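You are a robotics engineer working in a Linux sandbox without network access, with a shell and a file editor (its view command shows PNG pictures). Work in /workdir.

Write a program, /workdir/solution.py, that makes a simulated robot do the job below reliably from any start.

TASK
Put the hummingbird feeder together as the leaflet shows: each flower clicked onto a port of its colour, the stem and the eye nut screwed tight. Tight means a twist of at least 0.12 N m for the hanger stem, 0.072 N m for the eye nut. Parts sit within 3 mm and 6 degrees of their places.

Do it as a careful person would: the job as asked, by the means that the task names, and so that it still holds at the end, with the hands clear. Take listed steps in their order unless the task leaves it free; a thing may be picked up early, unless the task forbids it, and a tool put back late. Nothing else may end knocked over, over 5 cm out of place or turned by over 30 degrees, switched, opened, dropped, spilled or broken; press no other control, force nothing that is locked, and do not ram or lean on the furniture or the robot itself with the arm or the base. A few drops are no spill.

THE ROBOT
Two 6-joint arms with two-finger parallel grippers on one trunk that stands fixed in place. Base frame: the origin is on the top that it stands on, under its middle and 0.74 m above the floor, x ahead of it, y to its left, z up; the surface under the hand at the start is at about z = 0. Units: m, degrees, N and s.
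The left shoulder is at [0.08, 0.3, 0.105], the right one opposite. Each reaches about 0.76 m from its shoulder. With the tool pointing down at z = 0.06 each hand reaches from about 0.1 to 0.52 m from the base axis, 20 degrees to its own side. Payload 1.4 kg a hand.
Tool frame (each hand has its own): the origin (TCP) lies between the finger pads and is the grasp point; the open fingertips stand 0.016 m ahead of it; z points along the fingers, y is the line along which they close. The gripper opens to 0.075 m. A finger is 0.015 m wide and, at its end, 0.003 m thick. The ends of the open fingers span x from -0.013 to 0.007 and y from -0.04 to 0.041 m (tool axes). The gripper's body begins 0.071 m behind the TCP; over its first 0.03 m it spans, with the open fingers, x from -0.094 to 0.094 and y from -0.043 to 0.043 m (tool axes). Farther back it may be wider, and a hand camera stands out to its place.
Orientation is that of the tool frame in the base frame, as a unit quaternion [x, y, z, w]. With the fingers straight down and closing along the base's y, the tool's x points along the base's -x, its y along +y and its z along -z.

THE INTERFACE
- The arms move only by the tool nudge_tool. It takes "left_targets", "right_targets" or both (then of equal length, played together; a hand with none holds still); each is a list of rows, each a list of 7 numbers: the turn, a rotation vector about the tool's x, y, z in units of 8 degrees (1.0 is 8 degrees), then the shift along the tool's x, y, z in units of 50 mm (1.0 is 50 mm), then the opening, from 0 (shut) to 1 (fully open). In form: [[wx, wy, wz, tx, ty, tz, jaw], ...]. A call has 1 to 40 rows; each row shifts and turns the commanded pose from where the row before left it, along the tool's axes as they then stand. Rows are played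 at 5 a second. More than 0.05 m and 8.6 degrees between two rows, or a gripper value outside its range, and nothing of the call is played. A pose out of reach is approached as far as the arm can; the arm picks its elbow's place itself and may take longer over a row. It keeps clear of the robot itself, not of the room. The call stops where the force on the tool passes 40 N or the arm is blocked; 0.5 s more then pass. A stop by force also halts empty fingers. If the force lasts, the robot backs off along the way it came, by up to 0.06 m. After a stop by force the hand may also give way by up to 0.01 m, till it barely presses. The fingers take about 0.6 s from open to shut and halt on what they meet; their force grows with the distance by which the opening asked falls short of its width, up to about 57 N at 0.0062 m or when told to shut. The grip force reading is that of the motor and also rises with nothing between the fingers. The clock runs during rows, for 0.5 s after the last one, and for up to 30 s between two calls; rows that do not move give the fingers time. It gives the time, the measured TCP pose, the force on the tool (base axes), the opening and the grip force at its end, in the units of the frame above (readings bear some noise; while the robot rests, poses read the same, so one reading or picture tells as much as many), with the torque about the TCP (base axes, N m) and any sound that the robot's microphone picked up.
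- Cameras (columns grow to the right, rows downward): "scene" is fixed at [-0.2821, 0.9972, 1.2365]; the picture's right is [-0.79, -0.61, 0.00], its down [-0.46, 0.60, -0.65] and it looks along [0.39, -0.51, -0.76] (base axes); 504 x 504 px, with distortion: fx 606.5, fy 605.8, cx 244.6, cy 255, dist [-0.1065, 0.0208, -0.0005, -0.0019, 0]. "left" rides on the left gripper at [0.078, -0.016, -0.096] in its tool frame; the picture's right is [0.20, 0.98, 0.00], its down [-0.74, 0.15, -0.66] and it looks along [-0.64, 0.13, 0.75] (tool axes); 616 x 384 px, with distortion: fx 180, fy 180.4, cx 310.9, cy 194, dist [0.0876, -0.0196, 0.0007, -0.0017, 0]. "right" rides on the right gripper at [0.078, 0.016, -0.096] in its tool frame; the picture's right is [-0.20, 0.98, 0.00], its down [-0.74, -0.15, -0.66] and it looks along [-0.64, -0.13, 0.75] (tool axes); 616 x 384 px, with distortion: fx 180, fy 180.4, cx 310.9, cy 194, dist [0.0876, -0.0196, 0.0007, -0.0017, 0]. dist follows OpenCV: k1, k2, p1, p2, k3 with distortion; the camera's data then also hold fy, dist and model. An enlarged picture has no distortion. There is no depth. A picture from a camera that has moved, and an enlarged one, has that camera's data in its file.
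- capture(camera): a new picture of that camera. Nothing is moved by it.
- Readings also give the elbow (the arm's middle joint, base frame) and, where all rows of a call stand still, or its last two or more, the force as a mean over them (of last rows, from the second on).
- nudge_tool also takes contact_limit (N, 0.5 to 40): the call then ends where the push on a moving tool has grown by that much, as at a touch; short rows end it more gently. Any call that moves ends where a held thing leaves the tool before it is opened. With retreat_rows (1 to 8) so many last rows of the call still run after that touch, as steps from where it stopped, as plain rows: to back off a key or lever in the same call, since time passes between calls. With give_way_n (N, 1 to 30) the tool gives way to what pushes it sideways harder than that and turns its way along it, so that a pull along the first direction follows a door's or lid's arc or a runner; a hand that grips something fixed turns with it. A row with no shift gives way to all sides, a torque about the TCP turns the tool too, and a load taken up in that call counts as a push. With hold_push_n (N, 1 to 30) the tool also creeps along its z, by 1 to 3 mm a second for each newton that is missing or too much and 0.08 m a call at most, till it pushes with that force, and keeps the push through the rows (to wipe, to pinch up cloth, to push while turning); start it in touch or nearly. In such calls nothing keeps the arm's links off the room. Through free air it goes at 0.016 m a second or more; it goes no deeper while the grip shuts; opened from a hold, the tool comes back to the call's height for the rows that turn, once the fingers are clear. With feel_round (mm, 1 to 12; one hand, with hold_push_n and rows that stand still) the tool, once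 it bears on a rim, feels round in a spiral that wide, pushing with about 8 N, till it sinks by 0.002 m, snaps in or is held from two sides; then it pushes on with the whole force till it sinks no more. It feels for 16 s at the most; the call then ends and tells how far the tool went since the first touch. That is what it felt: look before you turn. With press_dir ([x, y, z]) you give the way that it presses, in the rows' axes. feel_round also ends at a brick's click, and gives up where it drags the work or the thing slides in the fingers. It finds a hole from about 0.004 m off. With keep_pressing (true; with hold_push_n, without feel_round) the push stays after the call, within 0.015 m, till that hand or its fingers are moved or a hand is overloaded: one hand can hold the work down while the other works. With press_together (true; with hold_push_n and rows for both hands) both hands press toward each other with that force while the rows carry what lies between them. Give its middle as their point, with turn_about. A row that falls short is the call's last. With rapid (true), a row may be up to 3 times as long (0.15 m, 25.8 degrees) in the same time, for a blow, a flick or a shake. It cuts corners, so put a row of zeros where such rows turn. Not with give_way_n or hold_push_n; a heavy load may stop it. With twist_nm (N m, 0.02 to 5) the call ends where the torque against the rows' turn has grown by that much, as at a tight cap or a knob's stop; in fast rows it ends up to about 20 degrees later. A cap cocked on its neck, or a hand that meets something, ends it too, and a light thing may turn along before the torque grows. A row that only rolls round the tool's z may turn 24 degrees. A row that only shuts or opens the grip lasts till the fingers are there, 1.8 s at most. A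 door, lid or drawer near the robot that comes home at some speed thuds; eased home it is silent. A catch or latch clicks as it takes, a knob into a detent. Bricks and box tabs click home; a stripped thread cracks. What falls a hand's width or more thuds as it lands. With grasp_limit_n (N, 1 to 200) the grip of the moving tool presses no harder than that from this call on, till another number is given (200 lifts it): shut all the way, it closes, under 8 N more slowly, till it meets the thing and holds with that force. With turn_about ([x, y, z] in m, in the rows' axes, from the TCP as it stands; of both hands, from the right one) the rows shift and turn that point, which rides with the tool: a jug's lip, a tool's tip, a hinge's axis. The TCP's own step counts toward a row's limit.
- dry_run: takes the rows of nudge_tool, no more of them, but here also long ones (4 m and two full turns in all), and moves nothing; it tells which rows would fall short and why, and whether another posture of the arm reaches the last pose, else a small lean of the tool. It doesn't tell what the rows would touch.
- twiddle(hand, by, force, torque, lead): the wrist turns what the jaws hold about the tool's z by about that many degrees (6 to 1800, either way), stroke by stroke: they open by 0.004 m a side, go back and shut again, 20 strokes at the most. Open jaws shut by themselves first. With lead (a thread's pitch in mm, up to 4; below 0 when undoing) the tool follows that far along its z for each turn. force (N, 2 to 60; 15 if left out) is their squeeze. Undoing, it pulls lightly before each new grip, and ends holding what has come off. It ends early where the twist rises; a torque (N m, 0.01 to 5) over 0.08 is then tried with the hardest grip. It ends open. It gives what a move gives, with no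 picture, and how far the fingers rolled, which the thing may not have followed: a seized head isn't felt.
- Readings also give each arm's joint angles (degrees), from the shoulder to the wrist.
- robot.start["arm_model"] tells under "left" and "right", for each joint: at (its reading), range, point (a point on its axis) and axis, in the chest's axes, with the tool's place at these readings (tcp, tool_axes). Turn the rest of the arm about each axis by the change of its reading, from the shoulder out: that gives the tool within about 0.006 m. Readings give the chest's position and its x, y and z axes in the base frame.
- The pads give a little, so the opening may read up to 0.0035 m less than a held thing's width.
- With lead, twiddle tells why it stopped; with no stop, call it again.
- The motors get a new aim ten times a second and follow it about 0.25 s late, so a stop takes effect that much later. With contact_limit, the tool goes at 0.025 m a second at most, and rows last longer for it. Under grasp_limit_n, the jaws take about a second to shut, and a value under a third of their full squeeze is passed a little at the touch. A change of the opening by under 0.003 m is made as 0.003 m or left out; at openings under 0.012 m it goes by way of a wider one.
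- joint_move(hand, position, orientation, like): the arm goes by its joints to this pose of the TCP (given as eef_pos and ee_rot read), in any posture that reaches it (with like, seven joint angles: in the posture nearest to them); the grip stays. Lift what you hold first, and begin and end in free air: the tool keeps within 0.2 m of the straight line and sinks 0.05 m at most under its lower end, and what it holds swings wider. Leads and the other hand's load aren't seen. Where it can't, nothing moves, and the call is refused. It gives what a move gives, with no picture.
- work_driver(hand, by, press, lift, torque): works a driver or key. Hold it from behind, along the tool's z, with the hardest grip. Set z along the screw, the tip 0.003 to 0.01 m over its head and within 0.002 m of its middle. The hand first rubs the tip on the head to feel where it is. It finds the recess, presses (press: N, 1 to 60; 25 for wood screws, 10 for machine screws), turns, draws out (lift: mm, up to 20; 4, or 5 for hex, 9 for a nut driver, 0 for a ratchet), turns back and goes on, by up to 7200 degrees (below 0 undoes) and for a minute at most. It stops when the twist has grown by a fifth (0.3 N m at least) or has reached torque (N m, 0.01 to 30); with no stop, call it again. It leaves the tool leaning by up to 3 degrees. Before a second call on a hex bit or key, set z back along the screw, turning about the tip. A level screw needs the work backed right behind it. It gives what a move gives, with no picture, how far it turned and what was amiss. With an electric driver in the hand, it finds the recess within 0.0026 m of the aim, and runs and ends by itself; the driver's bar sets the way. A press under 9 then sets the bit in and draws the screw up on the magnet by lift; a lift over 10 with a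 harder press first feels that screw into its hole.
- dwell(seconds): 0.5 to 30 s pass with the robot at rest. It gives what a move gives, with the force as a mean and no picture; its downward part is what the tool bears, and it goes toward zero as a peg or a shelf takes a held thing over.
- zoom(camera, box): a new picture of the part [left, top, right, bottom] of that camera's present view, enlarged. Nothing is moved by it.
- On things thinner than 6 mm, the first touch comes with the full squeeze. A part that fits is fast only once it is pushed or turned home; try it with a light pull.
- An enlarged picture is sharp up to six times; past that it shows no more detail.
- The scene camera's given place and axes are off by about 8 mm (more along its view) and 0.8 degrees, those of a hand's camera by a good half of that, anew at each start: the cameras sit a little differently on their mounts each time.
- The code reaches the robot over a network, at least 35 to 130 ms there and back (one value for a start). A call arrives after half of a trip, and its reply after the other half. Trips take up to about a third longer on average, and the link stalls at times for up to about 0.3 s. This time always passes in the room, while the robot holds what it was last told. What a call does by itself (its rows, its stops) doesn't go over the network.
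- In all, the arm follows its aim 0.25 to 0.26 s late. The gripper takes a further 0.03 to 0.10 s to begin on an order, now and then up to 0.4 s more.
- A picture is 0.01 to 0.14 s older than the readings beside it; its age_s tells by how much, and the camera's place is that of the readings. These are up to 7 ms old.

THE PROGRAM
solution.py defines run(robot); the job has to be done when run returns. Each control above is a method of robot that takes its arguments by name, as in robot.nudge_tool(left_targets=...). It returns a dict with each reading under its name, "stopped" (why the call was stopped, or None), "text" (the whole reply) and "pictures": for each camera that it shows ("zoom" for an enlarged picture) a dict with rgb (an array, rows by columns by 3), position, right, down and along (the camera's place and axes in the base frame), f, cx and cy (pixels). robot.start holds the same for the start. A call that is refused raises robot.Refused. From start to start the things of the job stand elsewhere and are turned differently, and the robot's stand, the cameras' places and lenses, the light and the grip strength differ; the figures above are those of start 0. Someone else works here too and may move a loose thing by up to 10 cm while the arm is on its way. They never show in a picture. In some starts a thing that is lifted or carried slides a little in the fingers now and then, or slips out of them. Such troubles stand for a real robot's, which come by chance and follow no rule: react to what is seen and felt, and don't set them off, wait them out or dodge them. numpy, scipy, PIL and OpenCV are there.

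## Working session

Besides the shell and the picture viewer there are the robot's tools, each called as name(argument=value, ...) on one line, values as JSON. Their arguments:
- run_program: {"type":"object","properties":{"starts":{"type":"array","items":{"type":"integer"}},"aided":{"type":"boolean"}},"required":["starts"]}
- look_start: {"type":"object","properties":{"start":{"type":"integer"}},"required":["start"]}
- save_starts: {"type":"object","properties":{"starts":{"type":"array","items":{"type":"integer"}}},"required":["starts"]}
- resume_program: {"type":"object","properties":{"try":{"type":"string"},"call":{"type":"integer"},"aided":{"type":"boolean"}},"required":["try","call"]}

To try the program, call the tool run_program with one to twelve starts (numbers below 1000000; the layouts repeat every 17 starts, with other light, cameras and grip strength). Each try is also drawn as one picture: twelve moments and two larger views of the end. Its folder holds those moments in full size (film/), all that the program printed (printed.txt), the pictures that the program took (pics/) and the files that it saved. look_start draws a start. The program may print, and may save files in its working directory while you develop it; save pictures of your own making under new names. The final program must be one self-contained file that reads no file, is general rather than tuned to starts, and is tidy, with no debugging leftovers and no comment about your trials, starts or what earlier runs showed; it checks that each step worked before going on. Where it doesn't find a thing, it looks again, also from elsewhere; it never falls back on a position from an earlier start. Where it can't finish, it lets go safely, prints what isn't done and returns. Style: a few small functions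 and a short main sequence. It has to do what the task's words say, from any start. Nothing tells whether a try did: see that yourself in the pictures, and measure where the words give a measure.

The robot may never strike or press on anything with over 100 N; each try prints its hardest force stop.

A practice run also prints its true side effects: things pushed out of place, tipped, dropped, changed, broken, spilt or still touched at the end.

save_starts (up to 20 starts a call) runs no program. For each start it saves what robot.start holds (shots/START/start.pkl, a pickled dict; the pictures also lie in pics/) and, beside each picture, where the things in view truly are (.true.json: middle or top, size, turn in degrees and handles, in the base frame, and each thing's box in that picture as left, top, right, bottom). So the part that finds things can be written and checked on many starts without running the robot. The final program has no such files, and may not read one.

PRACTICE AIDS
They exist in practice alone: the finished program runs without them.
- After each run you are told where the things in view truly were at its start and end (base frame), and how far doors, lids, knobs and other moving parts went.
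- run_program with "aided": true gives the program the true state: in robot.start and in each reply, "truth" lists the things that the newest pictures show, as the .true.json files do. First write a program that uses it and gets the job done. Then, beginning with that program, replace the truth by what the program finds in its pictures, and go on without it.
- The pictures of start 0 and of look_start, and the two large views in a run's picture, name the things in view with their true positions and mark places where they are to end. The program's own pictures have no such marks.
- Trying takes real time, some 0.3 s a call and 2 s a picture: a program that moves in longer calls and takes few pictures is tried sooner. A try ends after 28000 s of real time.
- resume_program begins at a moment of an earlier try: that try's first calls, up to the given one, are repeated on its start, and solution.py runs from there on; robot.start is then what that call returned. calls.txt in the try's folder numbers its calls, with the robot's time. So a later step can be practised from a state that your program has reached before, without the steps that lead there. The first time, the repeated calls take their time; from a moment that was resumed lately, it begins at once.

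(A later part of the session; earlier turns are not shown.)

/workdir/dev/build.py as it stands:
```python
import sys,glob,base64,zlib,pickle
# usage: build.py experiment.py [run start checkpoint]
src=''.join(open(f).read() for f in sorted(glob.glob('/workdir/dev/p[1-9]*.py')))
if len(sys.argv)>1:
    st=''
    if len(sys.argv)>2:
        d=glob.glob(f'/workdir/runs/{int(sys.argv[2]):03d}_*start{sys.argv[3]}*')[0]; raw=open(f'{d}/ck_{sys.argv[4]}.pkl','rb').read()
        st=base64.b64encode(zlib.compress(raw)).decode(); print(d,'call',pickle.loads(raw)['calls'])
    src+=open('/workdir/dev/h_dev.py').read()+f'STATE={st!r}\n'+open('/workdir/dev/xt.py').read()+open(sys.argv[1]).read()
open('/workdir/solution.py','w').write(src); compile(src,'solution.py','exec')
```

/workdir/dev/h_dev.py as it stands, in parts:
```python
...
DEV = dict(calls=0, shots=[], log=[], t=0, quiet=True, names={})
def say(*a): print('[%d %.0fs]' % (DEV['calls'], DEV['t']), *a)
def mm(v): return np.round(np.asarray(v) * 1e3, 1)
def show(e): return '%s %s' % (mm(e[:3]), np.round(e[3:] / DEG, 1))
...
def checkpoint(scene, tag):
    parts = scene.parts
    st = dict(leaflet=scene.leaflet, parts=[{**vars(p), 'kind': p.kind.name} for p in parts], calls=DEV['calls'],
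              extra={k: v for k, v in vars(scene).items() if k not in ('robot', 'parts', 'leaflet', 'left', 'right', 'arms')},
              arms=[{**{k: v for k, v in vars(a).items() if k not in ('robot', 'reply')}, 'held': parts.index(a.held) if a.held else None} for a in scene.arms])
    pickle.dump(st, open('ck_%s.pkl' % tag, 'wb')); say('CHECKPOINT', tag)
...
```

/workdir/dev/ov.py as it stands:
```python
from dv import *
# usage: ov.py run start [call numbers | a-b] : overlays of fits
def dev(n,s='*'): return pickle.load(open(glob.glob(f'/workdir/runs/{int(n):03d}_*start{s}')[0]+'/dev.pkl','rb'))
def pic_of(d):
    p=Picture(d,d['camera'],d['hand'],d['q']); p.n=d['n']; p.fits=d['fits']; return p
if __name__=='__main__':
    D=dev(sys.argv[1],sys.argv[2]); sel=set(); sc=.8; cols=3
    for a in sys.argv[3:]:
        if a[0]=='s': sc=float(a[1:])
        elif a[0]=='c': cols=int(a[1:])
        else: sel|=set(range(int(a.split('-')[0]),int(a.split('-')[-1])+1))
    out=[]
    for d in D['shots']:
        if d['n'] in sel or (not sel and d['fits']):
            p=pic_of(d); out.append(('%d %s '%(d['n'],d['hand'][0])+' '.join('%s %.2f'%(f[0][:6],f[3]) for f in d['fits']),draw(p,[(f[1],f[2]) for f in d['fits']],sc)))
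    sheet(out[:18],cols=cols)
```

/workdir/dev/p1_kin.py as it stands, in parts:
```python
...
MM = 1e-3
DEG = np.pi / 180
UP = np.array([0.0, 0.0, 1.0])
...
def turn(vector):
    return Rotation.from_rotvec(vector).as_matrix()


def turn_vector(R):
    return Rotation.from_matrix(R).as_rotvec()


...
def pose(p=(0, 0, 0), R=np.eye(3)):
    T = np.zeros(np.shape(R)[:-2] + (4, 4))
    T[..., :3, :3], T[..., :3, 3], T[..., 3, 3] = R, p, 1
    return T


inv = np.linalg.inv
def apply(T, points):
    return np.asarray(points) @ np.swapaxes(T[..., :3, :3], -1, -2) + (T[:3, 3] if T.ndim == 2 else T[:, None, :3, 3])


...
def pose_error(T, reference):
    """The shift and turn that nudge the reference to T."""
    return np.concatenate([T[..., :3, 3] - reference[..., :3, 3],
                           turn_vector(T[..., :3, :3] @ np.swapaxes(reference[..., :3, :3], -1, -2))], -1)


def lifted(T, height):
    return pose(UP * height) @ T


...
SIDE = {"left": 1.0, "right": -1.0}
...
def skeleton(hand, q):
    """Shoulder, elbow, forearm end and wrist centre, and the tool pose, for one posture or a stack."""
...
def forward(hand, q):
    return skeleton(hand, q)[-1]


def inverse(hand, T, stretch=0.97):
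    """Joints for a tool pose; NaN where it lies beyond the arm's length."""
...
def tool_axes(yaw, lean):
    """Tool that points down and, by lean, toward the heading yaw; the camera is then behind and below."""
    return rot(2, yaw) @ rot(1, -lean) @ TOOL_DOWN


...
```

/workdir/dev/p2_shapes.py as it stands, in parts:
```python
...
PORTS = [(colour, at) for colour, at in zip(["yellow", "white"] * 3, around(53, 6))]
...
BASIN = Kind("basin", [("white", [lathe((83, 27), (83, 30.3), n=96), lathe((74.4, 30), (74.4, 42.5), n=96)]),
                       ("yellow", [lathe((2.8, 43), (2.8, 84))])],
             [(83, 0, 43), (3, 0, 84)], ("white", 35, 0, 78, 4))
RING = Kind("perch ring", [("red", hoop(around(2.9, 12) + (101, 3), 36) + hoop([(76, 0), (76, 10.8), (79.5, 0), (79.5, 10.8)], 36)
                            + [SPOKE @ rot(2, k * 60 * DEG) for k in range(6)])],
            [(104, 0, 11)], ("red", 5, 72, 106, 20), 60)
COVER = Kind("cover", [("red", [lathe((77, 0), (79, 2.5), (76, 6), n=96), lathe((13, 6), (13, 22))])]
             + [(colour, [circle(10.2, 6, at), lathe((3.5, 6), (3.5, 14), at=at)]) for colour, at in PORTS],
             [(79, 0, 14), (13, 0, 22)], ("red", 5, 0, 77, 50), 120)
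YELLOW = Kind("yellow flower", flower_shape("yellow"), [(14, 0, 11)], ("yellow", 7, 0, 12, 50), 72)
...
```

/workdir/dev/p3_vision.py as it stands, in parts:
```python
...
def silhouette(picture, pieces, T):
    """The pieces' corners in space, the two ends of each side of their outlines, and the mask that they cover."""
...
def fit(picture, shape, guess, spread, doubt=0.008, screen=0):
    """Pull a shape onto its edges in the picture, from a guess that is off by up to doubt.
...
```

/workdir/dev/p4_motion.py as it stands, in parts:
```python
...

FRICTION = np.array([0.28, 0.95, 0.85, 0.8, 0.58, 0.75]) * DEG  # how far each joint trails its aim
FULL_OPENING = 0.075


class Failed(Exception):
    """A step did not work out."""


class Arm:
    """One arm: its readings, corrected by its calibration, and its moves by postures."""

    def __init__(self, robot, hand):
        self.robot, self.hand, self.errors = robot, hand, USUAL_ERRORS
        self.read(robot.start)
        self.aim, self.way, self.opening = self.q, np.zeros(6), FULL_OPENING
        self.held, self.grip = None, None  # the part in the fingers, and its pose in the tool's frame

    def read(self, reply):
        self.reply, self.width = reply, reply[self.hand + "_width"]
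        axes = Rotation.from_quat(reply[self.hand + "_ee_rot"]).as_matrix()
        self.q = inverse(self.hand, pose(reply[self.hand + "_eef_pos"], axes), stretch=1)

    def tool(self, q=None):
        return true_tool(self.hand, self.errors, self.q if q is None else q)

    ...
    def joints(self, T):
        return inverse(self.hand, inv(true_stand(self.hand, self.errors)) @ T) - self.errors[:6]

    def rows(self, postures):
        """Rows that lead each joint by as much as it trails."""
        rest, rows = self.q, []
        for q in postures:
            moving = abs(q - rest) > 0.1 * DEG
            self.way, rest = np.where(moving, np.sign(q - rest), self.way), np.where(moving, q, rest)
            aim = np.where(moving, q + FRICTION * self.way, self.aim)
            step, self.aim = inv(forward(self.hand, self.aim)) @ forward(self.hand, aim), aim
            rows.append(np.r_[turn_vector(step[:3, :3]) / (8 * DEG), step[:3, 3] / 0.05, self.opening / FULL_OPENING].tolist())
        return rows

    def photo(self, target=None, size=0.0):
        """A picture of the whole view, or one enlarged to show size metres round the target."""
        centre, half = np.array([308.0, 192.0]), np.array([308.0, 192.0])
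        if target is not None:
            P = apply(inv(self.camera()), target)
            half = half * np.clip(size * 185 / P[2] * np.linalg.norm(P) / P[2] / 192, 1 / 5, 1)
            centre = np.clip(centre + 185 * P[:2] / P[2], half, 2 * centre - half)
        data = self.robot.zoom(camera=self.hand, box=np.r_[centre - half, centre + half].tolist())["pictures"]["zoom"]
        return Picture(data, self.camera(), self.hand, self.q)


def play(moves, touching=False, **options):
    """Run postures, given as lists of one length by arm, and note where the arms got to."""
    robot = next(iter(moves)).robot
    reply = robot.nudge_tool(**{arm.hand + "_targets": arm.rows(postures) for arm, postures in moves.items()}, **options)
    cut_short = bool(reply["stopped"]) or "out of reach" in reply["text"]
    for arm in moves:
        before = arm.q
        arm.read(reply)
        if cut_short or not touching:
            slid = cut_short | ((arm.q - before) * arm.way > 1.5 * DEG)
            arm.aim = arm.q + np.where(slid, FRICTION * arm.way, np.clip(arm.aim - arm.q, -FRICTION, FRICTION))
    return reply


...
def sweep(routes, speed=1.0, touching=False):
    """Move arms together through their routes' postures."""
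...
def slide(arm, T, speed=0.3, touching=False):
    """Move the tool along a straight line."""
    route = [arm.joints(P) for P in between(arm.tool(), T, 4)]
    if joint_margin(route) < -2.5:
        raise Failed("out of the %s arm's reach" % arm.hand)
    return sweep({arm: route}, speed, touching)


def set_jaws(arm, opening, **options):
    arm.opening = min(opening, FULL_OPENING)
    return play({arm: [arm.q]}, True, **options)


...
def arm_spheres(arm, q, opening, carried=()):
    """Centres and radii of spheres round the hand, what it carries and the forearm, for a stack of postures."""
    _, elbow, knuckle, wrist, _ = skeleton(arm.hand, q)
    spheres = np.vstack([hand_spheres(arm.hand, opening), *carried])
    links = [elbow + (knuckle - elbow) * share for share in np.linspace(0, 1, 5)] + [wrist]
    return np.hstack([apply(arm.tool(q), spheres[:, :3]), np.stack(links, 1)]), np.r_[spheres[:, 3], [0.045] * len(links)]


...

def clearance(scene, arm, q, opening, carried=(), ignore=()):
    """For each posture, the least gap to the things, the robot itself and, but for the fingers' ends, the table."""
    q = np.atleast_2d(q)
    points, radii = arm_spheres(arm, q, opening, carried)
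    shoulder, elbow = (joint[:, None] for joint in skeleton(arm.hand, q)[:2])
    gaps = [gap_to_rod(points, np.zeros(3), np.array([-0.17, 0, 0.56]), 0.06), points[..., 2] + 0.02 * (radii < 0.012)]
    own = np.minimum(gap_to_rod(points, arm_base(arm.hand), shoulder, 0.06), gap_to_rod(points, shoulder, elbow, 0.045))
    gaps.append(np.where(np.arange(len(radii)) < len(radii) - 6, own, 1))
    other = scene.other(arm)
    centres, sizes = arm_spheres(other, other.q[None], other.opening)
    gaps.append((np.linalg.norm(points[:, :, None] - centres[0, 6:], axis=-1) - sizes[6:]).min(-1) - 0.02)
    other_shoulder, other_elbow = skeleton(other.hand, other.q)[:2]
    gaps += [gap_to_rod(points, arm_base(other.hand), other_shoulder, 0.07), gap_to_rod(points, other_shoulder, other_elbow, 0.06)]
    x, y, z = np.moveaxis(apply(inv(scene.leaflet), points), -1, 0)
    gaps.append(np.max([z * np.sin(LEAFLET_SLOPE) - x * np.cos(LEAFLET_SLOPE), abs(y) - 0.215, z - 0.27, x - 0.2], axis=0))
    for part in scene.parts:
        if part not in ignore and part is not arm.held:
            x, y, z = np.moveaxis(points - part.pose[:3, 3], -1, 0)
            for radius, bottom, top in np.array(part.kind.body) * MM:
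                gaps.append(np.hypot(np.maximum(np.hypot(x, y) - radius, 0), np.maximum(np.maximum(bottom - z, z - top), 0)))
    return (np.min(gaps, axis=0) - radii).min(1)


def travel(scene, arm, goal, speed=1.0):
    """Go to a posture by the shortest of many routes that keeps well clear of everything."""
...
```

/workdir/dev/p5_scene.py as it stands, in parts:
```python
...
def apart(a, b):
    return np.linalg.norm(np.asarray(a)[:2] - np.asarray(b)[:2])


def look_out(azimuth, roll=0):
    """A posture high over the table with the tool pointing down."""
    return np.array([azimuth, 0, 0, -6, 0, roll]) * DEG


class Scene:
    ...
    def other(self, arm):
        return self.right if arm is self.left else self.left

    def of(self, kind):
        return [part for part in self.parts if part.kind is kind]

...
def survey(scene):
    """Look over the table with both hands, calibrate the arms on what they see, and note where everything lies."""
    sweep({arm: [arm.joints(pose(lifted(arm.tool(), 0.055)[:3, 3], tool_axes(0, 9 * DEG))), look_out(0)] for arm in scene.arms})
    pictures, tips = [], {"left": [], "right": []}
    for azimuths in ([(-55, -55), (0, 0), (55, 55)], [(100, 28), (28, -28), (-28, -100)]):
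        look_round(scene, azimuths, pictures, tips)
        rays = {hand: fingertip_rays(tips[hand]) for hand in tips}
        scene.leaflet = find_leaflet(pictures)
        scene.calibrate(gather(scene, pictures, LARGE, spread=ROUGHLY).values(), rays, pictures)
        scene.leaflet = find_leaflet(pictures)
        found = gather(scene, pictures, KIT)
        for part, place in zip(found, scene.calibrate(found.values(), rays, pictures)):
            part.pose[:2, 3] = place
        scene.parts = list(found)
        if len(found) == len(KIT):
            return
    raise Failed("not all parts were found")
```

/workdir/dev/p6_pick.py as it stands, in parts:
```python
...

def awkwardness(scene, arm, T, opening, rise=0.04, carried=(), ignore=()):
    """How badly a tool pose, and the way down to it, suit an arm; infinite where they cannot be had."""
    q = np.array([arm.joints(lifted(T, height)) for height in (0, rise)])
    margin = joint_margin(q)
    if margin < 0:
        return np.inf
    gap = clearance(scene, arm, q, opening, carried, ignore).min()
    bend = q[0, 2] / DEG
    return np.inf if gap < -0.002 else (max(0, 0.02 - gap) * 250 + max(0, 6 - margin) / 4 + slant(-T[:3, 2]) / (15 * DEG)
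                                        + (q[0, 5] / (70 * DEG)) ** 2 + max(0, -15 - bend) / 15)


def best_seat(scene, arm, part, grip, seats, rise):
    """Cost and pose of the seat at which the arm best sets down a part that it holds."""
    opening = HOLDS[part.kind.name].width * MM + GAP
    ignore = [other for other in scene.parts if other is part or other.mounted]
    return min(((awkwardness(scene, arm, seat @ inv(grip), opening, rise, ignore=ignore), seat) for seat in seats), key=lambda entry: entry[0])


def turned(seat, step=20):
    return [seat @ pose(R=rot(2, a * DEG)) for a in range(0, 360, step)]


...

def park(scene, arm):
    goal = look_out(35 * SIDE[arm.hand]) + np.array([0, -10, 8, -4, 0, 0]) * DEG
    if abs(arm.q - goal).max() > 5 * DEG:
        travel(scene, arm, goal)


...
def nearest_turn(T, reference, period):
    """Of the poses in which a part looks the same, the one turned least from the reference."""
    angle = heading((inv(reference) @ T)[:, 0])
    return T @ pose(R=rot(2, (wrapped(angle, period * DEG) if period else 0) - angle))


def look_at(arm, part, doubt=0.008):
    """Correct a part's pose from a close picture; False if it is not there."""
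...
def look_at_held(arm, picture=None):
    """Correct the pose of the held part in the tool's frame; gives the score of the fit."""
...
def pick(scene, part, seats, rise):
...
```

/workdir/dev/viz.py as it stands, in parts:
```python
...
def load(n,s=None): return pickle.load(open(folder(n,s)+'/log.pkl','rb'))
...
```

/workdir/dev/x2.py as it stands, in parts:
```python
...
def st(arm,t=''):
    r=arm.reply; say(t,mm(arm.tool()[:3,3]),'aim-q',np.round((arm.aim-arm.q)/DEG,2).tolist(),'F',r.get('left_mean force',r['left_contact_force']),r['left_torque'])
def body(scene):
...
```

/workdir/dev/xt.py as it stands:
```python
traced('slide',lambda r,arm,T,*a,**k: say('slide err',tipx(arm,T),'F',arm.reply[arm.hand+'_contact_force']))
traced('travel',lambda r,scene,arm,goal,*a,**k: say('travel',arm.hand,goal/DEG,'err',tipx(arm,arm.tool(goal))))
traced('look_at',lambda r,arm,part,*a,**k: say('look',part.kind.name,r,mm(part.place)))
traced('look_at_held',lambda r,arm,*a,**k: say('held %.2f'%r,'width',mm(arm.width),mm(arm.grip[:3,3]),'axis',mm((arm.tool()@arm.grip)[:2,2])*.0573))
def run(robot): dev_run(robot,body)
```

run_program(starts=[1,4,9])

```text
start 1: the program ran to its end; ended at 66 s after 37 calls; force stops 0; side effects: none; picture: runs/012_start1/film.png
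truly, at the start (base frame, m): nectar basin middle [0.258, -0.185, 0.042], turned 174.0 degrees; perch ring middle [0.245, 0.098, 0.006], turned 172.0 degrees; feeder cover middle [0.123, -0.473, 0.011], turned -96.0 degrees; sealing ring middle [0.307, 0.342, 0.004], turned 32.0 degrees; rain guard middle [0.455, -0.381, 0.014], turned -57.0 degrees; ant moat middle [0.183, -0.672, 0.013], turned -84.0 degrees; yellow feeding flower middle [0.319, -0.56, 0.006], turned 1.0 degrees; white feeding flower middle [0.34, -0.649, 0.006], turned -96.0 degrees; yellow feeding flower middle [0.293, -0.474, 0.006], turned -79.0 degrees; white feeding flower middle [0.406, -0.65, 0.006], turned -8.0 degrees; yellow feeding flower middle [0.499, -0.606, 0.006], turned 159.0 degrees; white feeding flower middle [0.136, -0.337, 0.006], turned -126.0 degrees; hanger stem middle [0.333, 0.266, 0.061], turned -93.0 degrees; eye nut middle [0.419, 0.038, 0.013], turned -1.0 degrees; leaflet middle [0.585, 0.007, 0.133], turned -101.0 degrees
truly, at the end (base frame, m): nectar basin middle [0.258, -0.185, 0.042], turned 174.0 degrees; perch ring middle [0.245, 0.098, 0.006], turned 172.0 degrees; feeder cover middle [0.123, -0.473, 0.011], turned -96.0 degrees; sealing ring middle [0.307, 0.342, 0.004], turned 32.0 degrees; ant moat middle [0.183, -0.672, 0.013], turned -84.0 degrees; yellow feeding flower middle [0.293, -0.474, 0.006], turned -79.0 degrees; white feeding flower middle [0.136, -0.337, 0.006], turned -126.0 degrees; hanger stem middle [0.333, 0.266, 0.061], turned -93.0 degrees; eye nut middle [0.419, 0.038, 0.013], turned -1.0 degrees
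[1 1s]   ~ nudge_tool None right hand out of reach, approached as far as the arm can: row 2 (row 2: joint 4 at its end (1 is at the shoulder); short by 0.013 m and 1.0 degrees)
[3 5s]   ~ nudge_tool None left hand out of reach, approached as far as the arm can: row 2 (row 2: joint 4 at its end (1 is at the shoulder); short by 0.006 m and 0.0 degrees) | right hand out of reach, approached as far as the arm can: row 2 (row 2: joint 4 at its end (1 is at the shoulder); short by 0.035 m and 0.0 degrees)
[4 6s]   ~ nudge_tool None left hand out of reach, approached as far as the arm can: row 2 (row 2: joint 4 at its end (1 is at the shoulder); short by 0.007 m and 1.0 degrees) | right hand out of reach, approached as far as the arm can: row 2 (row 2: joint 4 at its end (1 is at the shoulder); short by 0.011 m and 1.0 degrees)
[5 7s]   ~ nudge_tool None left hand out of reach, approached as far as the arm can: row 2 (row 2: joint 4 at its end (1 is at the shoulder); short by 0.007 m and 1.0 degrees)
[6 8s]   ~ nudge_tool None right hand out of reach, approached as far as the arm can: row 1 (row 1: joint 4 at its end (1 is at the shoulder); short by 0.01 m and 3.0 degrees)
[7 9s]   ~ nudge_tool None left hand out of reach, approached as far as the arm can: row 2 (row 2: joint 4 at its end (1 is at the shoulder); short by 0.011 m and 3.0 degrees) | right hand out of reach, approached as far as the arm can: row 2 (row 2: joint 4 at its end (1 is at the shoulder); short by 0.009 m and 2.0 degrees)
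[8 10s]   ~ nudge_tool None left hand out of reach, approached as far as the arm can: row 1 (row 1: joint 4 at its end (1 is at the shoulder); short by 0.006 m and 1.0 degrees)
[9 11s]   ~ nudge_tool None left hand out of reach, approached as far as the arm can: row 2 (row 2: joint 4 at its end (1 is at the shoulder); short by 0.008 m and 2.0 degrees) | right hand out of reach, approached as far as the arm can: row 2 (row 2: joint 4 at its end (1 is at the shoulder); short by 0.011 m and 2.0 degrees)
[11 14s]   ~ nudge_tool None left hand out of reach, approached as far as the arm can: row 1 (row 1: joint 4 at its end (1 is at the shoulder); short by 0.007 m and 4.0 degrees) | right hand out of reach, approached as far as the arm can: row 1 (row 1: joint 4 at its end (1 is at the shoulder); short by 0.009 m and 3.0 degrees)

start 4: the program ran to its end; ended at 65 s after 37 calls; force stops 0; side effects: none; picture: runs/012_start4/film.png
truly, at the start (base frame, m): nectar basin middle [0.278, -0.224, 0.042], turned -87.0 degrees; perch ring middle [0.301, 0.008, 0.006], turned -76.0 degrees; feeder cover middle [0.235, -0.45, 0.011], turned -70.0 degrees; sealing ring middle [0.123, -0.054, 0.004], turned 161.0 degrees; rain guard middle [0.462, -0.369, 0.014], turned -95.0 degrees; ant moat middle [0.418, -0.504, 0.013], turned -79.0 degrees; yellow feeding flower middle [0.401, -0.589, 0.006], turned 157.0 degrees; white feeding flower middle [0.113, -0.589, 0.006], turned 178.0 degrees; yellow feeding flower middle [0.291, -0.688, 0.006], turned -142.0 degrees; white feeding flower middle [0.043, -0.443, 0.006], turned 107.0 degrees; yellow feeding flower middle [0.278, -0.611, 0.006], turned 2.0 degrees; white feeding flower middle [0.444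, -0.67, 0.006], turned 65.0 degrees; hanger stem middle [0.218, 0.206, 0.061], turned -129.0 degrees; eye nut middle [0.061, 0.106, 0.013], turned -164.0 degrees; leaflet middle [0.571, -0.076, 0.133], turned -89.0 degrees
truly, at the end (base frame, m): nectar basin middle [0.278, -0.224, 0.042], turned -87.0 degrees; perch ring middle [0.301, 0.008, 0.006], turned -76.0 degrees; feeder cover middle [0.235, -0.45, 0.011], turned -70.0 degrees; sealing ring middle [0.123, -0.054, 0.004], turned 161.0 degrees; rain guard middle [0.462, -0.369, 0.014], turned -95.0 degrees; ant moat middle [0.418, -0.504, 0.013], turned -79.0 degrees; yellow feeding flower middle [0.401, -0.589, 0.006], turned 157.0 degrees; yellow feeding flower middle [0.291, -0.688, 0.006], turned -142.0 degrees; white feeding flower middle [0.043, -0.443, 0.006], turned 107.0 degrees; yellow feeding flower middle [0.278, -0.611, 0.006], turned 2.0 degrees; white feeding flower middle [0.444, -0.67, 0.006], turned 65.0 degrees; hanger stem middle [0.218, 0.206, 0.061], turned -129.0 degrees; eye nut middle [0.061, 0.106, 0.013], turned -164.0 degrees
ght hand out of reach, approached as far as the arm can: row 2 (row 2: joint 4 at its end (1 is at the shoulder); short by 0.035 m and 0.0 degrees)
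[4 6s]   ~ nudge_tool None left hand out of reach, approached as far as the arm can: row 2 (row 2: joint 4 at its end (1 is at the shoulder); short by 0.012 m and 2.0 degrees) | right hand out of reach, approached as far as the arm can: row 2 (row 2: joint 4 at its end (1 is at the shoulder); short by 0.011 m and 2.0 degrees)
[5 7s]   ~ nudge_tool None left hand out of reach, approached as far as the arm can: row 2 (row 2: joint 4 at its end (1 is at the shoulder); short by 0.007 m and 2.0 degrees)
[6 8s]   ~ nudge_tool None left hand out of reach, approached as far as the arm can: row 1 (row 1: joint 4 at its end (1 is at the shoulder); short by 0.005 m and 1.0 degrees) | right hand out of reach, approached as far as the arm can: row 1 (row 1: joint 4 at its end (1 is at the shoulder); short by 0.011 m and 3.0 degrees)
[7 9s]   ~ nudge_tool None left hand out of reach, approached as far as the arm can: row 2 (row 2: joint 4 at its end (1 is at the shoulder); short by 0.009 m and 2.0 degrees) | right hand out of reach, approached as far as the arm can: row 2 (row 2: joint 4 at its end (1 is at the shoulder); short by 0.011 m and 3.0 degrees)
[8 10s]   ~ nudge_tool None left hand out of reach, approached as far as the arm can: row 1 (row 1: joint 4 at its end (1 is at the shoulder); short by 0.009 m and 1.0 degrees)
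[9 11s]   ~ nudge_tool None left hand out of reach, approached as far as the arm can: row 1 (row 1: joint 4 at its end (1 is at the shoulder); short by 0.005 m and 2.0 degrees) | right hand out of reach, approached as far as the arm can: row 1 (row 1: joint 4 at its end (1 is at the shoulder); short by 0.011 m and 2.0 degrees)
[10 12s]   ~ nudge_tool None left hand out of reach, approached as far as the arm can: row 3 (row 3: joint 4 at its end (1 is at the shoulder); short by 0.005 m and 1.0 degrees)
[11 13s]   ~ nudge_tool None left hand out of reach, approached as far as the arm can: row 1 (row 1: joint 4 at its end (1 is at the shoulder); short by 0.006 m and 2.0 degrees) | right hand out of reach, approached as far as the arm can: row 1 (row 1: joint 4 at its end (1 is at the shoulder); short by 0.011 m and 4.0 degrees)
[12 14s]   ~ nudge_tool None left hand out of reach, approached as far as the arm can: row 2 (row 2: joint 4 at its end (1 is at the shoulder); short by 0.004 m and 1.0 degrees)

start 9: the program ran to its end; ended at 66 s after 37 calls; force stops 0; side effects: none; picture: runs/012_start9/film.png
truly, at the start (base frame, m): nectar basin middle [0.304, -0.192, 0.042], turned -92.0 degrees; perch ring middle [0.26, 0.026, 0.006], turned 83.0 degrees; feeder cover middle [0.294, -0.401, 0.011], turned -76.0 degrees; sealing ring middle [0.176, 0.238, 0.004], turned 22.0 degrees; rain guard middle [0.524, -0.335, 0.014], turned 99.0 degrees; ant moat middle [0.469, -0.53, 0.013], turned 43.0 degrees; yellow feeding flower middle [0.129, -0.469, 0.006], turned -29.0 degrees; white feeding flower middle [0.315, -0.61, 0.006], turned -117.0 degrees; yellow feeding flower middle [0.394, -0.613, 0.006], turned 153.0 degrees; white feeding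 flower middle [0.027, -0.61, 0.006], turned 121.0 degrees; yellow feeding flower middle [0.303, -0.542, 0.006], turned -93.0 degrees; white feeding flower middle [0.122, -0.619, 0.006], turned 170.0 degrees; hanger stem middle [0.487, 0.229, 0.061], turned -56.0 degrees; eye nut middle [0.277, 0.287, 0.013], turned -5.0 degrees; leaflet middle [0.63, 0.039, 0.133], turned -87.0 degrees
truly, at the end (base frame, m): nectar basin middle [0.304, -0.192, 0.042], turned -92.0 degrees; perch ring middle [0.26, 0.026, 0.006], turned 83.0 degrees; feeder cover middle [0.294, -0.401, 0.011], turned -76.0 degrees; sealing ring middle [0.176, 0.238, 0.004], turned 22.0 degrees; rain guard middle [0.524, -0.335, 0.014], turned 99.0 degrees; ant moat middle [0.469, -0.53, 0.013], turned 43.0 degrees; white feeding flower middle [0.315, -0.61, 0.006], turned -117.0 degrees; yellow feeding flower middle [0.394, -0.613, 0.006], turned 153.0 degrees; white feeding flower middle [0.027, -0.61, 0.006], turned 121.0 degrees; yellow feeding flower middle [0.303, -0.542, 0.006], turned -93.0 degrees; hanger stem middle [0.487, 0.229, 0.061], turned -56.0 degrees; eye nut middle [0.277, 0.287, 0.013], turned -5.0 degrees
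[3 6s]   ~ nudge_tool None left hand out of reach, approached as far as the arm can: row 3 (row 3: joint 4 at its end (1 is at the shoulder); short by 0.024 m and 0.0 degrees)
[4 7s]   ~ nudge_tool None left hand out of reach, approached as far as the arm can: row 1 (row 1: joint 4 at its end (1 is at the shoulder); short by 0.005 m and 1.0 degrees)
[5 8s]   ~ nudge_tool None left hand out of reach, approached as far as the arm can: row 2 (row 2: joint 4 at its end (1 is at the shoulder); short by 0.008 m and 1.0 degrees) | right hand out of reach, approached as far as the arm can: row 2 (row 2: joint 4 at its end (1 is at the shoulder); short by 0.012 m and 3.0 degrees)
[6 9s]   ~ nudge_tool None right hand out of reach, approached as far as the arm can: row 1 (row 1: joint 4 at its end (1 is at the shoulder); short by 0.006 m and 1.0 degrees)
[7 10s]   ~ nudge_tool None left hand out of reach, approached as far as the arm can: row 1 (row 1: joint 4 at its end (1 is at the shoulder); short by 0.011 m and 3.0 degrees)
[8 11s]   ~ nudge_tool None left hand out of reach, approached as far as the arm can: row 1 (row 1: joint 4 at its end (1 is at the shoulder); short by 0.01 m and 1.0 degrees) | right hand out of reach, approached as far as the arm can: row 1 (row 1: joint 4 at its end (1 is at the shoulder); short by 0.009 m and 1.0 degrees)
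[9 12s]   ~ nudge_tool None right hand out of reach, approached as far as the arm can: row 1 (row 1: joint 4 at its end (1 is at the shoulder); short by 0.005 m and 2.0 degrees)
[10 13s]   ~ nudge_tool None left hand out of reach, approached as far as the arm can: row 3 (row 3: joint 4 at its end (1 is at the shoulder); short by 0.007 m and 2.0 degrees)
[11 14s]   ~ nudge_tool None right hand out of reach, approached as far as the arm can: row 1 (row 1: joint 4 at its end (1 is at the shoulder); short by 0.006 m and 3.0 degrees)
[12 14s]   ~ nudge_tool None left hand out of reach, approached as far as the arm can: row 2 (row 2: joint 4 at its end (1 is at the shoulder); short by 0.006 m and 2.0 degrees)
```

```bash
cd /workdir/dev; cat > t14.py <<'E'
from ov import *
def qof(r,h): return inverse(h,pose(r[h+'_eef_pos'],Rotation.from_quat(r[h+'_ee_rot']).as_matrix()),1)
out={}
for s in (1,4,9):
  L=dev(12,s)['log']
  for h in SIDE:
    W=[]
    for k in range(2,7):
        B=L[2+5*k:7+5*k]; w=[]
        for a,b in zip(B[1:],B[2:]):
            C=forward(h,a['aims'][h][0]*0+qof(a['r'],h)); c0=inverse(h,C,1)
            C=forward(h,b['aims'][h][0]); 
            for r in b['args'][h+'_targets'][::-1]:
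                r=np.array(r); C=C@inv(pose(r[3:6]*.05,turn(r[:3]*8*DEG)))
            dc=b['aims'][h][0]-inverse(h,C,1); dq=qof(b['r'],h)-qof(a['r'],h)
            w.append((dc-dq)*np.sign(dc)/2/DEG)
        W.append(np.mean(w,0))
    out[s,h]=np.array(W)
A=np.array(list(out.values()))
print(A.mean(0)); print(A.std(0)); print(A.mean(1))
E
python3 t14.py; python3 - <<'E'
import pickle
for s in range(17):
    d=pickle.load(open(f'/workdir/shots/{s}/start.pkl','rb')); print(s,d['left_eef_pos'],d['right_eef_pos'],d['right_ee_rot'])
E
```

```text
[[0.4  0.85 0.86 0.66 0.65 0.58]
 [0.36 1.15 0.86 0.73 0.64 0.62]
 [0.33 1.35 0.77 0.77 0.73 0.63]
 [0.35 1.31 0.36 0.7  0.6  0.56]
 [0.38 1.31 0.93 0.95 0.65 0.61]]
[[0.06 0.11 0.13 0.11 0.08 0.06]
 [0.08 0.05 0.09 0.07 0.04 0.12]
 [0.03 0.05 0.08 0.08 0.08 0.07]
 [0.05 0.12 0.16 0.15 0.06 0.09]
 [0.06 0.09 0.17 0.08 0.11 0.08]]
[[0.37 1.2  0.73 0.74 0.59 0.54]
 [0.42 1.17 0.74 0.69 0.75 0.58]
 [0.27 1.24 0.77 0.76 0.61 0.67]
 [0.38 1.19 0.86 0.83 0.64 0.55]
 [0.37 1.15 0.72 0.82 0.63 0.73]
 [0.38 1.21 0.7  0.74 0.69 0.54]]
0 [0.3974, 0.2943, 0.1146] [0.3976, -0.2949, 0.1222] [0.004, 1.0, 0.006, -0.01]
1 [0.3977, 0.2948, 0.1144] [0.092, -0.6395, 0.1208] [0.01, 1.0, -0.002, -0.001]
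2 [0.396, 0.2943, 0.1149] [0.3976, -0.2945, 0.122] [0.003, 1.0, 0.006, -0.01]
3 [0.399, 0.295, 0.1212] [0.167, -0.5349, 0.1222] [0.007, 1.0, 0.002, -0.007]
4 [0.3983, 0.2952, 0.1105] [0.1865, -0.63, 0.1176] [0.009, 1.0, -0.003, -0.004]
5 [0.3968, 0.295, 0.1149] [0.3979, -0.2951, 0.1219] [-0.002, 1.0, 0.004, -0.01]
6 [0.3974, 0.295, 0.1183] [0.3974, -0.2945, 0.125] [0.004, 1.0, 0.005, -0.009]
7 [0.3976, 0.2944, 0.1152] [0.3983, -0.2953, 0.1221] [0.004, 1.0, 0.004, -0.01]
8 [0.3971, 0.2943, 0.1144] [0.3985, -0.2952, 0.122] [0.003, 1.0, 0.005, -0.009]
9 [0.3977, 0.2943, 0.1146] [0.3983, -0.2946, 0.1224] [0.002, 1.0, 0.005, -0.01]
10 [0.3968, 0.294, 0.1153] [0.3987, -0.2951, 0.1222] [0.003, 1.0, 0.004, -0.01]
11 [0.3977, 0.295, 0.1058] [0.3979, -0.2946, 0.1241] [0.003, 1.0, 0.005, -0.007]
12 [0.3979, 0.295, 0.1149] [0.2696, -0.4643, 0.1227] [0.009, 1.0, -0.001, -0.005]
13 [0.3969, 0.2947, 0.1138] [0.3983, -0.2948, 0.1217] [0.002, 1.0, 0.006, -0.009]
14 [0.3977, 0.2941, 0.1146] [0.3975, -0.2954, 0.1222] [0.003, 1.0, 0.004, -0.01]
15 [0.3983, 0.2946, 0.1145] [0.3984, -0.295, 0.1219] [0.003, 1.0, 0.004, -0.01]
16 [0.3982, 0.295, 0.1146] [0.1866, -0.6296, 0.1175] [0.008, 1.0, -0.002, -0.004]
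```

```bash
cd /workdir/dev; python3 - <<'E'
s=open('p4_motion.py').read()
s=s.replace('''FRICTION = np.array([0.28, 0.95, 0.85, 0.8, 0.58, 0.75]) * DEG  # how far each joint trails its aim
FULL_OPENING = 0.075
''','''FULL_OPENING = 0.075
STIFFNESS = np.array([80, 85, 80, 10, 10, 10])  # N m per radian


def friction(q):
    """How far each joint trails its aim; the shoulder's share grows with its load."""
    return np.array([0.34, max(0.55, 0.85 + np.sin(q[1])), 0.86, 0.74, 0.62, 0.62]) * DEG


def yielding(hand, q, force):
    """How far the joints give when the tool pushes with a force."""
    T = forward(hand, q)
    return pose_error(forward(hand, q + np.eye(6) * 1e-5), T)[:, :3] @ force / 1e-5 / STIFFNESS
''')
s=s.replace('''        self.aim, self.way, self.opening = self.q, np.zeros(6), FULL_OPENING
''','''        self.aim, self.way, self.load, self.opening = self.q, np.zeros(6), np.zeros(6), FULL_OPENING
''')
old=s[s.index('    def rows(self'):s.index('    def photo(self')]
new='''    def rows(self, postures, pushes):
        """Rows that lead each joint by as much as it trails, and by as much as it gives under a downward push."""
        rest, rows = self.q, []
        for q, push in zip(postures, np.broadcast_to(pushes, len(postures))):
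            moving, load = abs(q - rest) > 0.1 * DEG, yielding(self.hand, q, -UP * push)
            self.way, rest = np.where(moving, np.sign(q - rest), self.way), np.where(moving, q, rest)
            aim, self.load = np.where(moving, q + friction(q) * self.way, self.aim - self.load) + load, load
            step, self.aim = inv(forward(self.hand, self.aim)) @ forward(self.hand, aim), aim
            rows.append(np.r_[turn_vector(step[:3, :3]) / (8 * DEG), step[:3, 3] / 0.05, self.opening / FULL_OPENING].tolist())
        return rows

'''
s=s.replace(old,new)
s=s.replace("def play(moves, touching=False, **options):","def play(moves, touching=False, push=0.0, **options):").replace("arm.rows(postures)","arm.rows(postures, push)")
s=s.replace("arm.aim = arm.q + np.where(slid, FRICTION * arm.way, np.clip(arm.aim - arm.q, -FRICTION, FRICTION))",
"""lag = friction(arm.q)
            arm.aim, arm.load = arm.q + np.where(slid, lag * arm.way, np.clip(arm.aim - arm.q, -lag, lag)), np.zeros(6)""")
open('p4_motion.py','w').write(s)
s=open('p5_scene.py').read()
s=s.replace('''    sweep({arm: [arm.joints(pose(lifted(arm.tool(), 0.055)[:3, 3], tool_axes(0, 9 * DEG))), look_out(0)] for arm in scene.arms})
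''','''    sweep({arm: [arm.q + np.array([0, -9, -3, 2, 0, 0]) * DEG, look_out(arm.q[0] / DEG), look_out(0)] for arm in scene.arms})
''')
open('p5_scene.py','w').write(s)
E
python3 - <<'E'
exec(open('/workdir/dev/p1_kin.py').read())
q=np.array([0,25.3,-13.9,-10.6,0,0])*DEG
for d in ([0]*6,[0,-9,-3,2,0,0]): print(forward('left',q+np.array(d)*DEG)[:3,3])
E
cat > x5.py <<'E'
def body(scene):
    DEV['quiet']=False
    basin,ring,cover=scene.of(BASIN)[0],scene.of(RING)[0],scene.of(COVER)[0]
    arm=scene.left; arm.load=scene.right.load=np.zeros(6); seat=scene.seat
    slide(arm,lifted(seat,.038)@inv(arm.grip),.1,True)
    slide(arm,lifted(seat,-.001)@inv(arm.grip),.2,True)
    set_jaws(arm,.04); cover.pose=lifted(seat,.002); cover.mounted=True; arm.held=None
    slide(arm,lifted(arm.tool(),.045)); look_at(arm,cover); checkpoint(scene,'cover_done')
    fl=min(scene.of(YELLOW),key=lambda p:apart(p.place,(.46,-.27)))
    seats=[s for c,at in PORTS if c=='yellow' for s in turned(cover.pose@pose(np.r_[at,6]*MM),30)]
    arm=pick(scene,fl,seats,.035); checkpoint(scene,'fl_held')
    cost,seat=best_seat(scene,arm,fl,arm.grip,seats,.035); at=apply(inv(cover.pose),seat[:3,3])
    travel(scene,arm,arm.joints(lifted(seat,.035)@inv(arm.grip)),.6)
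    for h in (.014,.012,.012):
        look_at_held(arm); p=arm.photo()
        T,C,sc=fit(p,COVER.shape,cover.pose,(.01,.01,.005,.01,.01,.1),.008,silhouette(p,YELLOW.shape[0][1],arm.tool()@arm.grip)[2]); cover.pose=T
        seat=nearest_turn(pose(apply(T,at)),arm.tool()@arm.grip,0)
        say('cover %.2f'%sc,mm(T[:3,3]),mm(np.sqrt(np.diag(C))[:3]),'fl-seat',show(pose_error(arm.tool()@arm.grip,seat)))
        slide(arm,lifted(seat,h)@inv(arm.grip))
    scene.seat=seat; scene.at=at; checkpoint(scene,'fl_over')
    def rep(t): say(t,'fl-seat',show(pose_error(arm.tool()@arm.grip,seat)),arm.reply.get(arm.hand+'_mean force'))
    slide(arm,lifted(seat,.002)@inv(arm.grip),.1,True); rep('down'); look_at_held(arm); arm.photo()
    for F in (4,8,12,16,20,26,32):
        play({arm:[arm.joints(lifted(seat,.001)@inv(arm.grip))]*3},True,F); rep(F)
    look_at_held(arm); arm.photo()
    play({arm:[arm.q]},True,0); set_jaws(arm,.04); slide(arm,lifted(arm.tool(),.035)); arm.photo(seat[:3,3],.03); arm.photo()
E
python3 build.py x5.py 11 12 cover_over
```

```text
[0.39749753 0.3        0.11440577]
[0.39343972 0.3        0.17670728]
/workdir/runs/011_start12 call 72
```

resume_program(try="011_start12", call=72)

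```text
start 12: the program ran to its end; ended at 115 s after 5 calls; force stops 0; side effects: none; picture: runs/013_start12/film.png
truly, at the start (base frame, m): nectar basin middle [0.255, -0.001, 0.042], turned -175.0 degrees; perch ring middle [0.317, 0.245, 0.006], turned 171.0 degrees; feeder cover middle [0.259, -0.203, 0.011], turned -173.0 degrees; sealing ring middle [0.272, 0.476, 0.004], turned -14.0 degrees; rain guard middle [0.462, -0.134, 0.014], turned -155.0 degrees; ant moat middle [0.266, -0.405, 0.013], turned -117.0 degrees; yellow feeding flower middle [0.166, -0.403, 0.006], turned 158.0 degrees; white feeding flower middle [0.176, -0.351, 0.006], turned 109.0 degrees; yellow feeding flower middle [0.463, -0.277, 0.006], turned 107.0 degrees; white feeding flower middle [0.536, -0.425, 0.006], turned 153.0 degrees; yellow feeding flower middle [0.571, -0.339, 0.006], turned -66.0 degrees; white feeding flower middle [0.388, -0.333, 0.006], turned -42.0 degrees; hanger stem middle [0.254, 0.432, 0.061], turned -83.0 degrees; eye nut middle [0.172, 0.537, 0.013], turned -134.0 degrees; leaflet middle [0.599, 0.249, 0.133], turned -90.0 degrees
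truly, at the end (base frame, m): nectar basin middle [0.255, -0.001, 0.042], turned -175.0 degrees; perch ring middle [0.255, 0.0, 0.036], turned 170.0 degrees; feeder cover middle [0.256, -0.001, 0.053], turned -170.0 degrees; sealing ring middle [0.272, 0.476, 0.004], turned -14.0 degrees; rain guard middle [0.462, -0.134, 0.014], turned -155.0 degrees; ant moat middle [0.266, -0.405, 0.013], turned -117.0 degrees; yellow feeding flower middle [0.166, -0.403, 0.006], turned 158.0 degrees; white feeding flower middle [0.176, -0.351, 0.006], turned 109.0 degrees; yellow feeding flower middle [0.463, -0.277, 0.006], turned 107.0 degrees; white feeding flower middle [0.536, -0.425, 0.006], turned 153.0 degrees; yellow feeding flower middle [0.571, -0.339, 0.006], turned -66.0 degrees; white feeding flower middle [0.388, -0.333, 0.006], turned -42.0 degrees; hanger stem middle [0.254, 0.432, 0.061], turned -83.0 degrees; eye nut middle [0.172, 0.537, 0.013], turned -134.0 degrees; leaflet middle [0.599, 0.249, 0.133], turned -90.0 degrees
[73 109s] slide err [-0.1  0.2  0.9] [ 0.1 -0.   0.1] F [0.0, 0.1, 0.7]
[74 111s] slide err [0.9 0.3 3. ] [0.2 0.  0.2] F [-1.3, 1.2, 2.3]
[76 114s] slide err [ 0.9 -3.   1.1] [-0.9 -0.6 -0.1] F [-0.3, 0.3, -1.9]
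[77 114s] look cover True [253.3   0.9  43.4]
[77 114s] CHECKPOINT cover_done
Traceback (most recent call last):
  File "solution.py", line 983, in dev_run
    body(scene)
    ~~~~^^^^^^^
  File "solution.py", line 1012, in body
    arm=pick(scene,fl,seats,.035); checkpoint(scene,'fl_held')
  File "solution.py", line 916, in pick
    raise Failed("no way to take the " + part.kind.name)
<run_path>.Failed: no way to take the yellow flower
```

```bash
cd /workdir/dev; python3 - <<'E'
s=open('p4_motion.py').read()
s=s.replace("def clearance(scene, arm, q, opening, carried=(), ignore=()):","def clearance(scene, arm, q, opening, carried=(), ignore=(), other_posture=None):")
s=s.replace('''    centres, sizes = arm_spheres(other, other.q[None], other.opening)
''','''    other_posture = other.q if other_posture is None else other_posture
    centres, sizes = arm_spheres(other, other_posture[None], other.opening)
''').replace("skeleton(other.hand, other.q)[:2]","skeleton(other.hand, other_posture)[:2]")
open('p4_motion.py','w').write(s)
s=open('p6_pick.py').read()
s=s.replace("gap = clearance(scene, arm, q, opening, carried, ignore).min()","gap = clearance(scene, arm, q, opening, carried, ignore, parked(scene.other(arm))).min()")
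s=s.replace('''def park(scene, arm):
    goal = look_out(35 * SIDE[arm.hand]) + np.array([0, -10, 8, -4, 0, 0]) * DEG
    if abs(arm.q - goal).max() > 5 * DEG:
        travel(scene, arm, goal)
''','''def park(scene, arm):
    if abs(arm.q - parked(arm)).max() > 5 * DEG:
        travel(scene, arm, parked(arm))
''')
s=s.replace("def awkwardness(",'''def parked(arm):
    return np.array([45 * SIDE[arm.hand], -10, 8, -10, 0, 0]) * DEG


def awkwardness(''')
open('p6_pick.py','w').write(s)
s=open('x5.py').read()
a=s.index("    arm=scene.left;"); b=s.index("    fl=min(")
open('x5.py','w').write(s[:a]+s[b:])
E
python3 build.py x5.py 13 12 cover_done
```

```text
/workdir/runs/013_start12 call 77
```

resume_program(try="013_start12", call=77)

```text
start 12: the program ran to its end; ended at 146 s after 32 calls; force stops 0; side effects: hfeed flower2 is still touched; picture: runs/014_start12/film.png
truly, at the start (base frame, m): nectar basin middle [0.255, -0.001, 0.042], turned -175.0 degrees; perch ring middle [0.317, 0.245, 0.006], turned 171.0 degrees; feeder cover middle [0.259, -0.203, 0.011], turned -173.0 degrees; sealing ring middle [0.272, 0.476, 0.004], turned -14.0 degrees; rain guard middle [0.462, -0.134, 0.014], turned -155.0 degrees; ant moat middle [0.266, -0.405, 0.013], turned -117.0 degrees; yellow feeding flower middle [0.166, -0.403, 0.006], turned 158.0 degrees; white feeding flower middle [0.176, -0.351, 0.006], turned 109.0 degrees; yellow feeding flower middle [0.463, -0.277, 0.006], turned 107.0 degrees; white feeding flower middle [0.536, -0.425, 0.006], turned 153.0 degrees; yellow feeding flower middle [0.571, -0.339, 0.006], turned -66.0 degrees; white feeding flower middle [0.388, -0.333, 0.006], turned -42.0 degrees; hanger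 stem middle [0.254, 0.432, 0.061], turned -83.0 degrees; eye nut middle [0.172, 0.537, 0.013], turned -134.0 degrees; leaflet middle [0.599, 0.249, 0.133], turned -90.0 degrees
truly, at the end (base frame, m): nectar basin middle [0.255, -0.001, 0.042], turned -175.0 degrees; perch ring middle [0.255, 0.0, 0.036], turned 170.0 degrees; feeder cover middle [0.255, -0.001, 0.053], turned -169.0 degrees; sealing ring middle [0.272, 0.476, 0.004], turned -14.0 degrees; rain guard middle [0.462, -0.134, 0.014], turned -155.0 degrees; ant moat middle [0.266, -0.405, 0.013], turned -117.0 degrees; yellow feeding flower middle [0.166, -0.403, 0.006], turned 158.0 degrees; white feeding flower middle [0.176, -0.351, 0.006], turned 109.0 degrees; yellow feeding flower middle [0.215, -0.036, 0.054], turned 162.0 degrees; white feeding flower middle [0.536, -0.425, 0.006], turned 153.0 degrees; yellow feeding flower middle [0.571, -0.339, 0.006], turned -66.0 degrees; white feeding flower middle [0.388, -0.333, 0.006], turned -42.0 degrees; hanger stem middle [0.254, 0.432, 0.061], turned -83.0 degrees; eye nut middle [0.172, 0.537, 0.013], turned -134.0 degrees; leaflet middle [0.599, 0.249, 0.133], turned -90.0 degrees
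  -6.1] err [ 3.1  1.1 -4.1] [-0.  -0.4  0.1]
[88 131s] held 0.80 width 26.0 [-0.5 -0.9 22.1] axis [-1.2 -1.4]
[89 131s] cover 0.96 [246.8  -1.5  42.9] [0.1 0.1 0.2] fl-seat [ 9.5  3.7 31.5] [ 1.4 -1.2 -0. ]
[90 133s] slide err [ 0.7  0.  -3. ] [ 0.1 -0.2 -0.3] F [-0.1, -0.7, 1.4]
[91 133s] held 0.78 width 26.0 [ 4.   0.1 16.8] axis [2.4 2.3]
[92 133s] cover 0.94 [246.4  -1.9  42.9] [0.1 0.1 0.2] fl-seat [-1.5 -2.  16.7] [-2.4  2.4 -0. ]
[93 134s] slide err [ 0.6 -1.2  1.4] [-0.   0.1 -0.2] F [3.8, 4.3, 0.9]
[94 134s] held 0.76 width 26.0 [ 2.5 -0.3 18.7] axis [-0.7 -0.4]
[95 134s] cover 0.97 [248.1  -1.1  43.8] [0.1 0.1 0.2] fl-seat [-0.5 -0.7 10.8] [ 0.4 -0.7 -0. ]
[96 136s] slide err [ 0.5 -0.5 -0.8] [-0.2  0.2  0. ] F [-4.1, -4.1, -1.1]
[96 136s] CHECKPOINT fl_over
[97 138s] slide err [-0.1  1.8  6.7] [ 0.2 -0.2  0.1] F [4.4, 4.2, 11.5]
[97 138s] down fl-seat [-0.   1.9  8.7] [ 0.2 -0.2  0.1] None
[98 138s] held 0.69 width 26.0 [ 2.4 -0.3 18.7] axis [-0.7 -0.3]
[100 139s] 4 fl-seat [-1.3 -0.1  7.5] [ 0.3  0.1 -0.4] [1.7, 2.03, 12.32]
[101 140s] 8 fl-seat [-0.7 -1.   4.5] [ 0.1 -0.  -0.1] [0.25, -0.14, 12.64]
[102 141s] 12 fl-seat [-1.3 -1.1  1.7] [-0.4  0.2  0. ] [-0.39, -1.07, 15.82]
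[103 142s] 16 fl-seat [-0.9 -1.   1.9] [-0.1 -0.1  0. ] [1.85, 2.24, 15.57]
[104 144s] 20 fl-seat [-0.6 -1.1  0.7] [-0.6  0.3 -0.1] [-1.52, -2.98, 19.95]
[105 145s]   ~ nudge_tool None heard: snap
[105 145s] 26 fl-seat [-0.1 -1.9 -0.5] [ 0.1 -0.  -0.4] [0.46, 1.66, 23.41]
[106 146s] 32 fl-seat [-1.5 -1.5 -2.2] [-1.5  1.  -0. ] [-0.75, -1.19, 28.12]
[107 146s] held 0.84 width 26.0 [ 0.6 -0.9 19.1] axis [-4.1 -2.8]
Traceback (most recent call last):
  File "solution.py", line 987, in dev_run
    body(scene)
    ~~~~^^^^^^^
  File "solution.py", line 1026, in body
    play({arm:[arm.q]},True,0); set_jaws(arm,.04); slide(arm,lifted(arm.tool(),.035)); arm.photo(seat[:3,3],.03); arm.photo()
    ~~~~^^^^^^^^^^^^^^^^^^^^^^
  File "solution.py", line 565, in play
    reply = robot.nudge_tool(**{arm.hand + "_targets": arm.rows(postures, push) for arm, postures in moves.items()}, **options)
  File "solution.py", line 950, in call
    DEV['calls'] += 1; r = f(**k); DEV['t'] = r.get('time_s', DEV['t'])
                           ~^^^^^
Refused: row 1 steps farther than a row can; nothing moved
```

```bash
cd /workdir/dev; head -14 ../runs/014*/printed.txt; python3 ov.py 14 12 78-108
```

```text
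[78 118s] travel left [ 45. -10.   8. -10.   0.   0.] err [-2.5 -0.5  1.4] [-0.1  0.2  1.3]
[79 121s] travel right [  3.7  39.8 -23.9 -18.7  -2.1  -4.6] err [-0.4  4.  -1.2] [ 0.3 -0.   0.2]
[80 121s] look yellow flower True [ 455.4 -275.7    4.7]
[81 122s] slide err [-1.4  0.6 -1.2] [0.2 0.3 0.1] F [6.3, 0.7, 0.0]
[82 122s] look yellow flower True [ 455.6 -278.3    5.6]
[83 124s] slide err [ 0.6 -0.5 -0.6] [-0.2  0.1 -0.3] F [0.5, 0.0, 1.6]
[85 127s] slide err [-2.1 -1.5  1.7] [-0.1  0.5  0.1] F [-0.6, -0.1, -2.2]
[86 127s] held 0.79 width 26.0 [-0.6 -1.  22.5] axis [-7.3  3.8]
[86 127s] CHECKPOINT fl_held
[87 131s] travel right [ 58.5  24.6  -9.9 -10.1   2.4  -6.1] err [ 3.1  1.1 -4.1] [-0.  -0.4  0.1]
[88 131s] held 0.80 width 26.0 [-0.5 -0.9 22.1] axis [-1.2 -1.4]
[89 131s] cover 0.96 [246.8  -1.5  42.9] [0.1 0.1 0.2] fl-seat [ 9.5  3.7 31.5] [ 1.4 -1.2 -0. ]
[90 133s] slide err [ 0.7  0.  -3. ] [ 0.1 -0.2 -0.3] F [-0.1, -0.7, 1.4]
[91 133s] held 0.78 width 26.0 [ 4.   0.1 16.8] axis [2.4 2.3]
```

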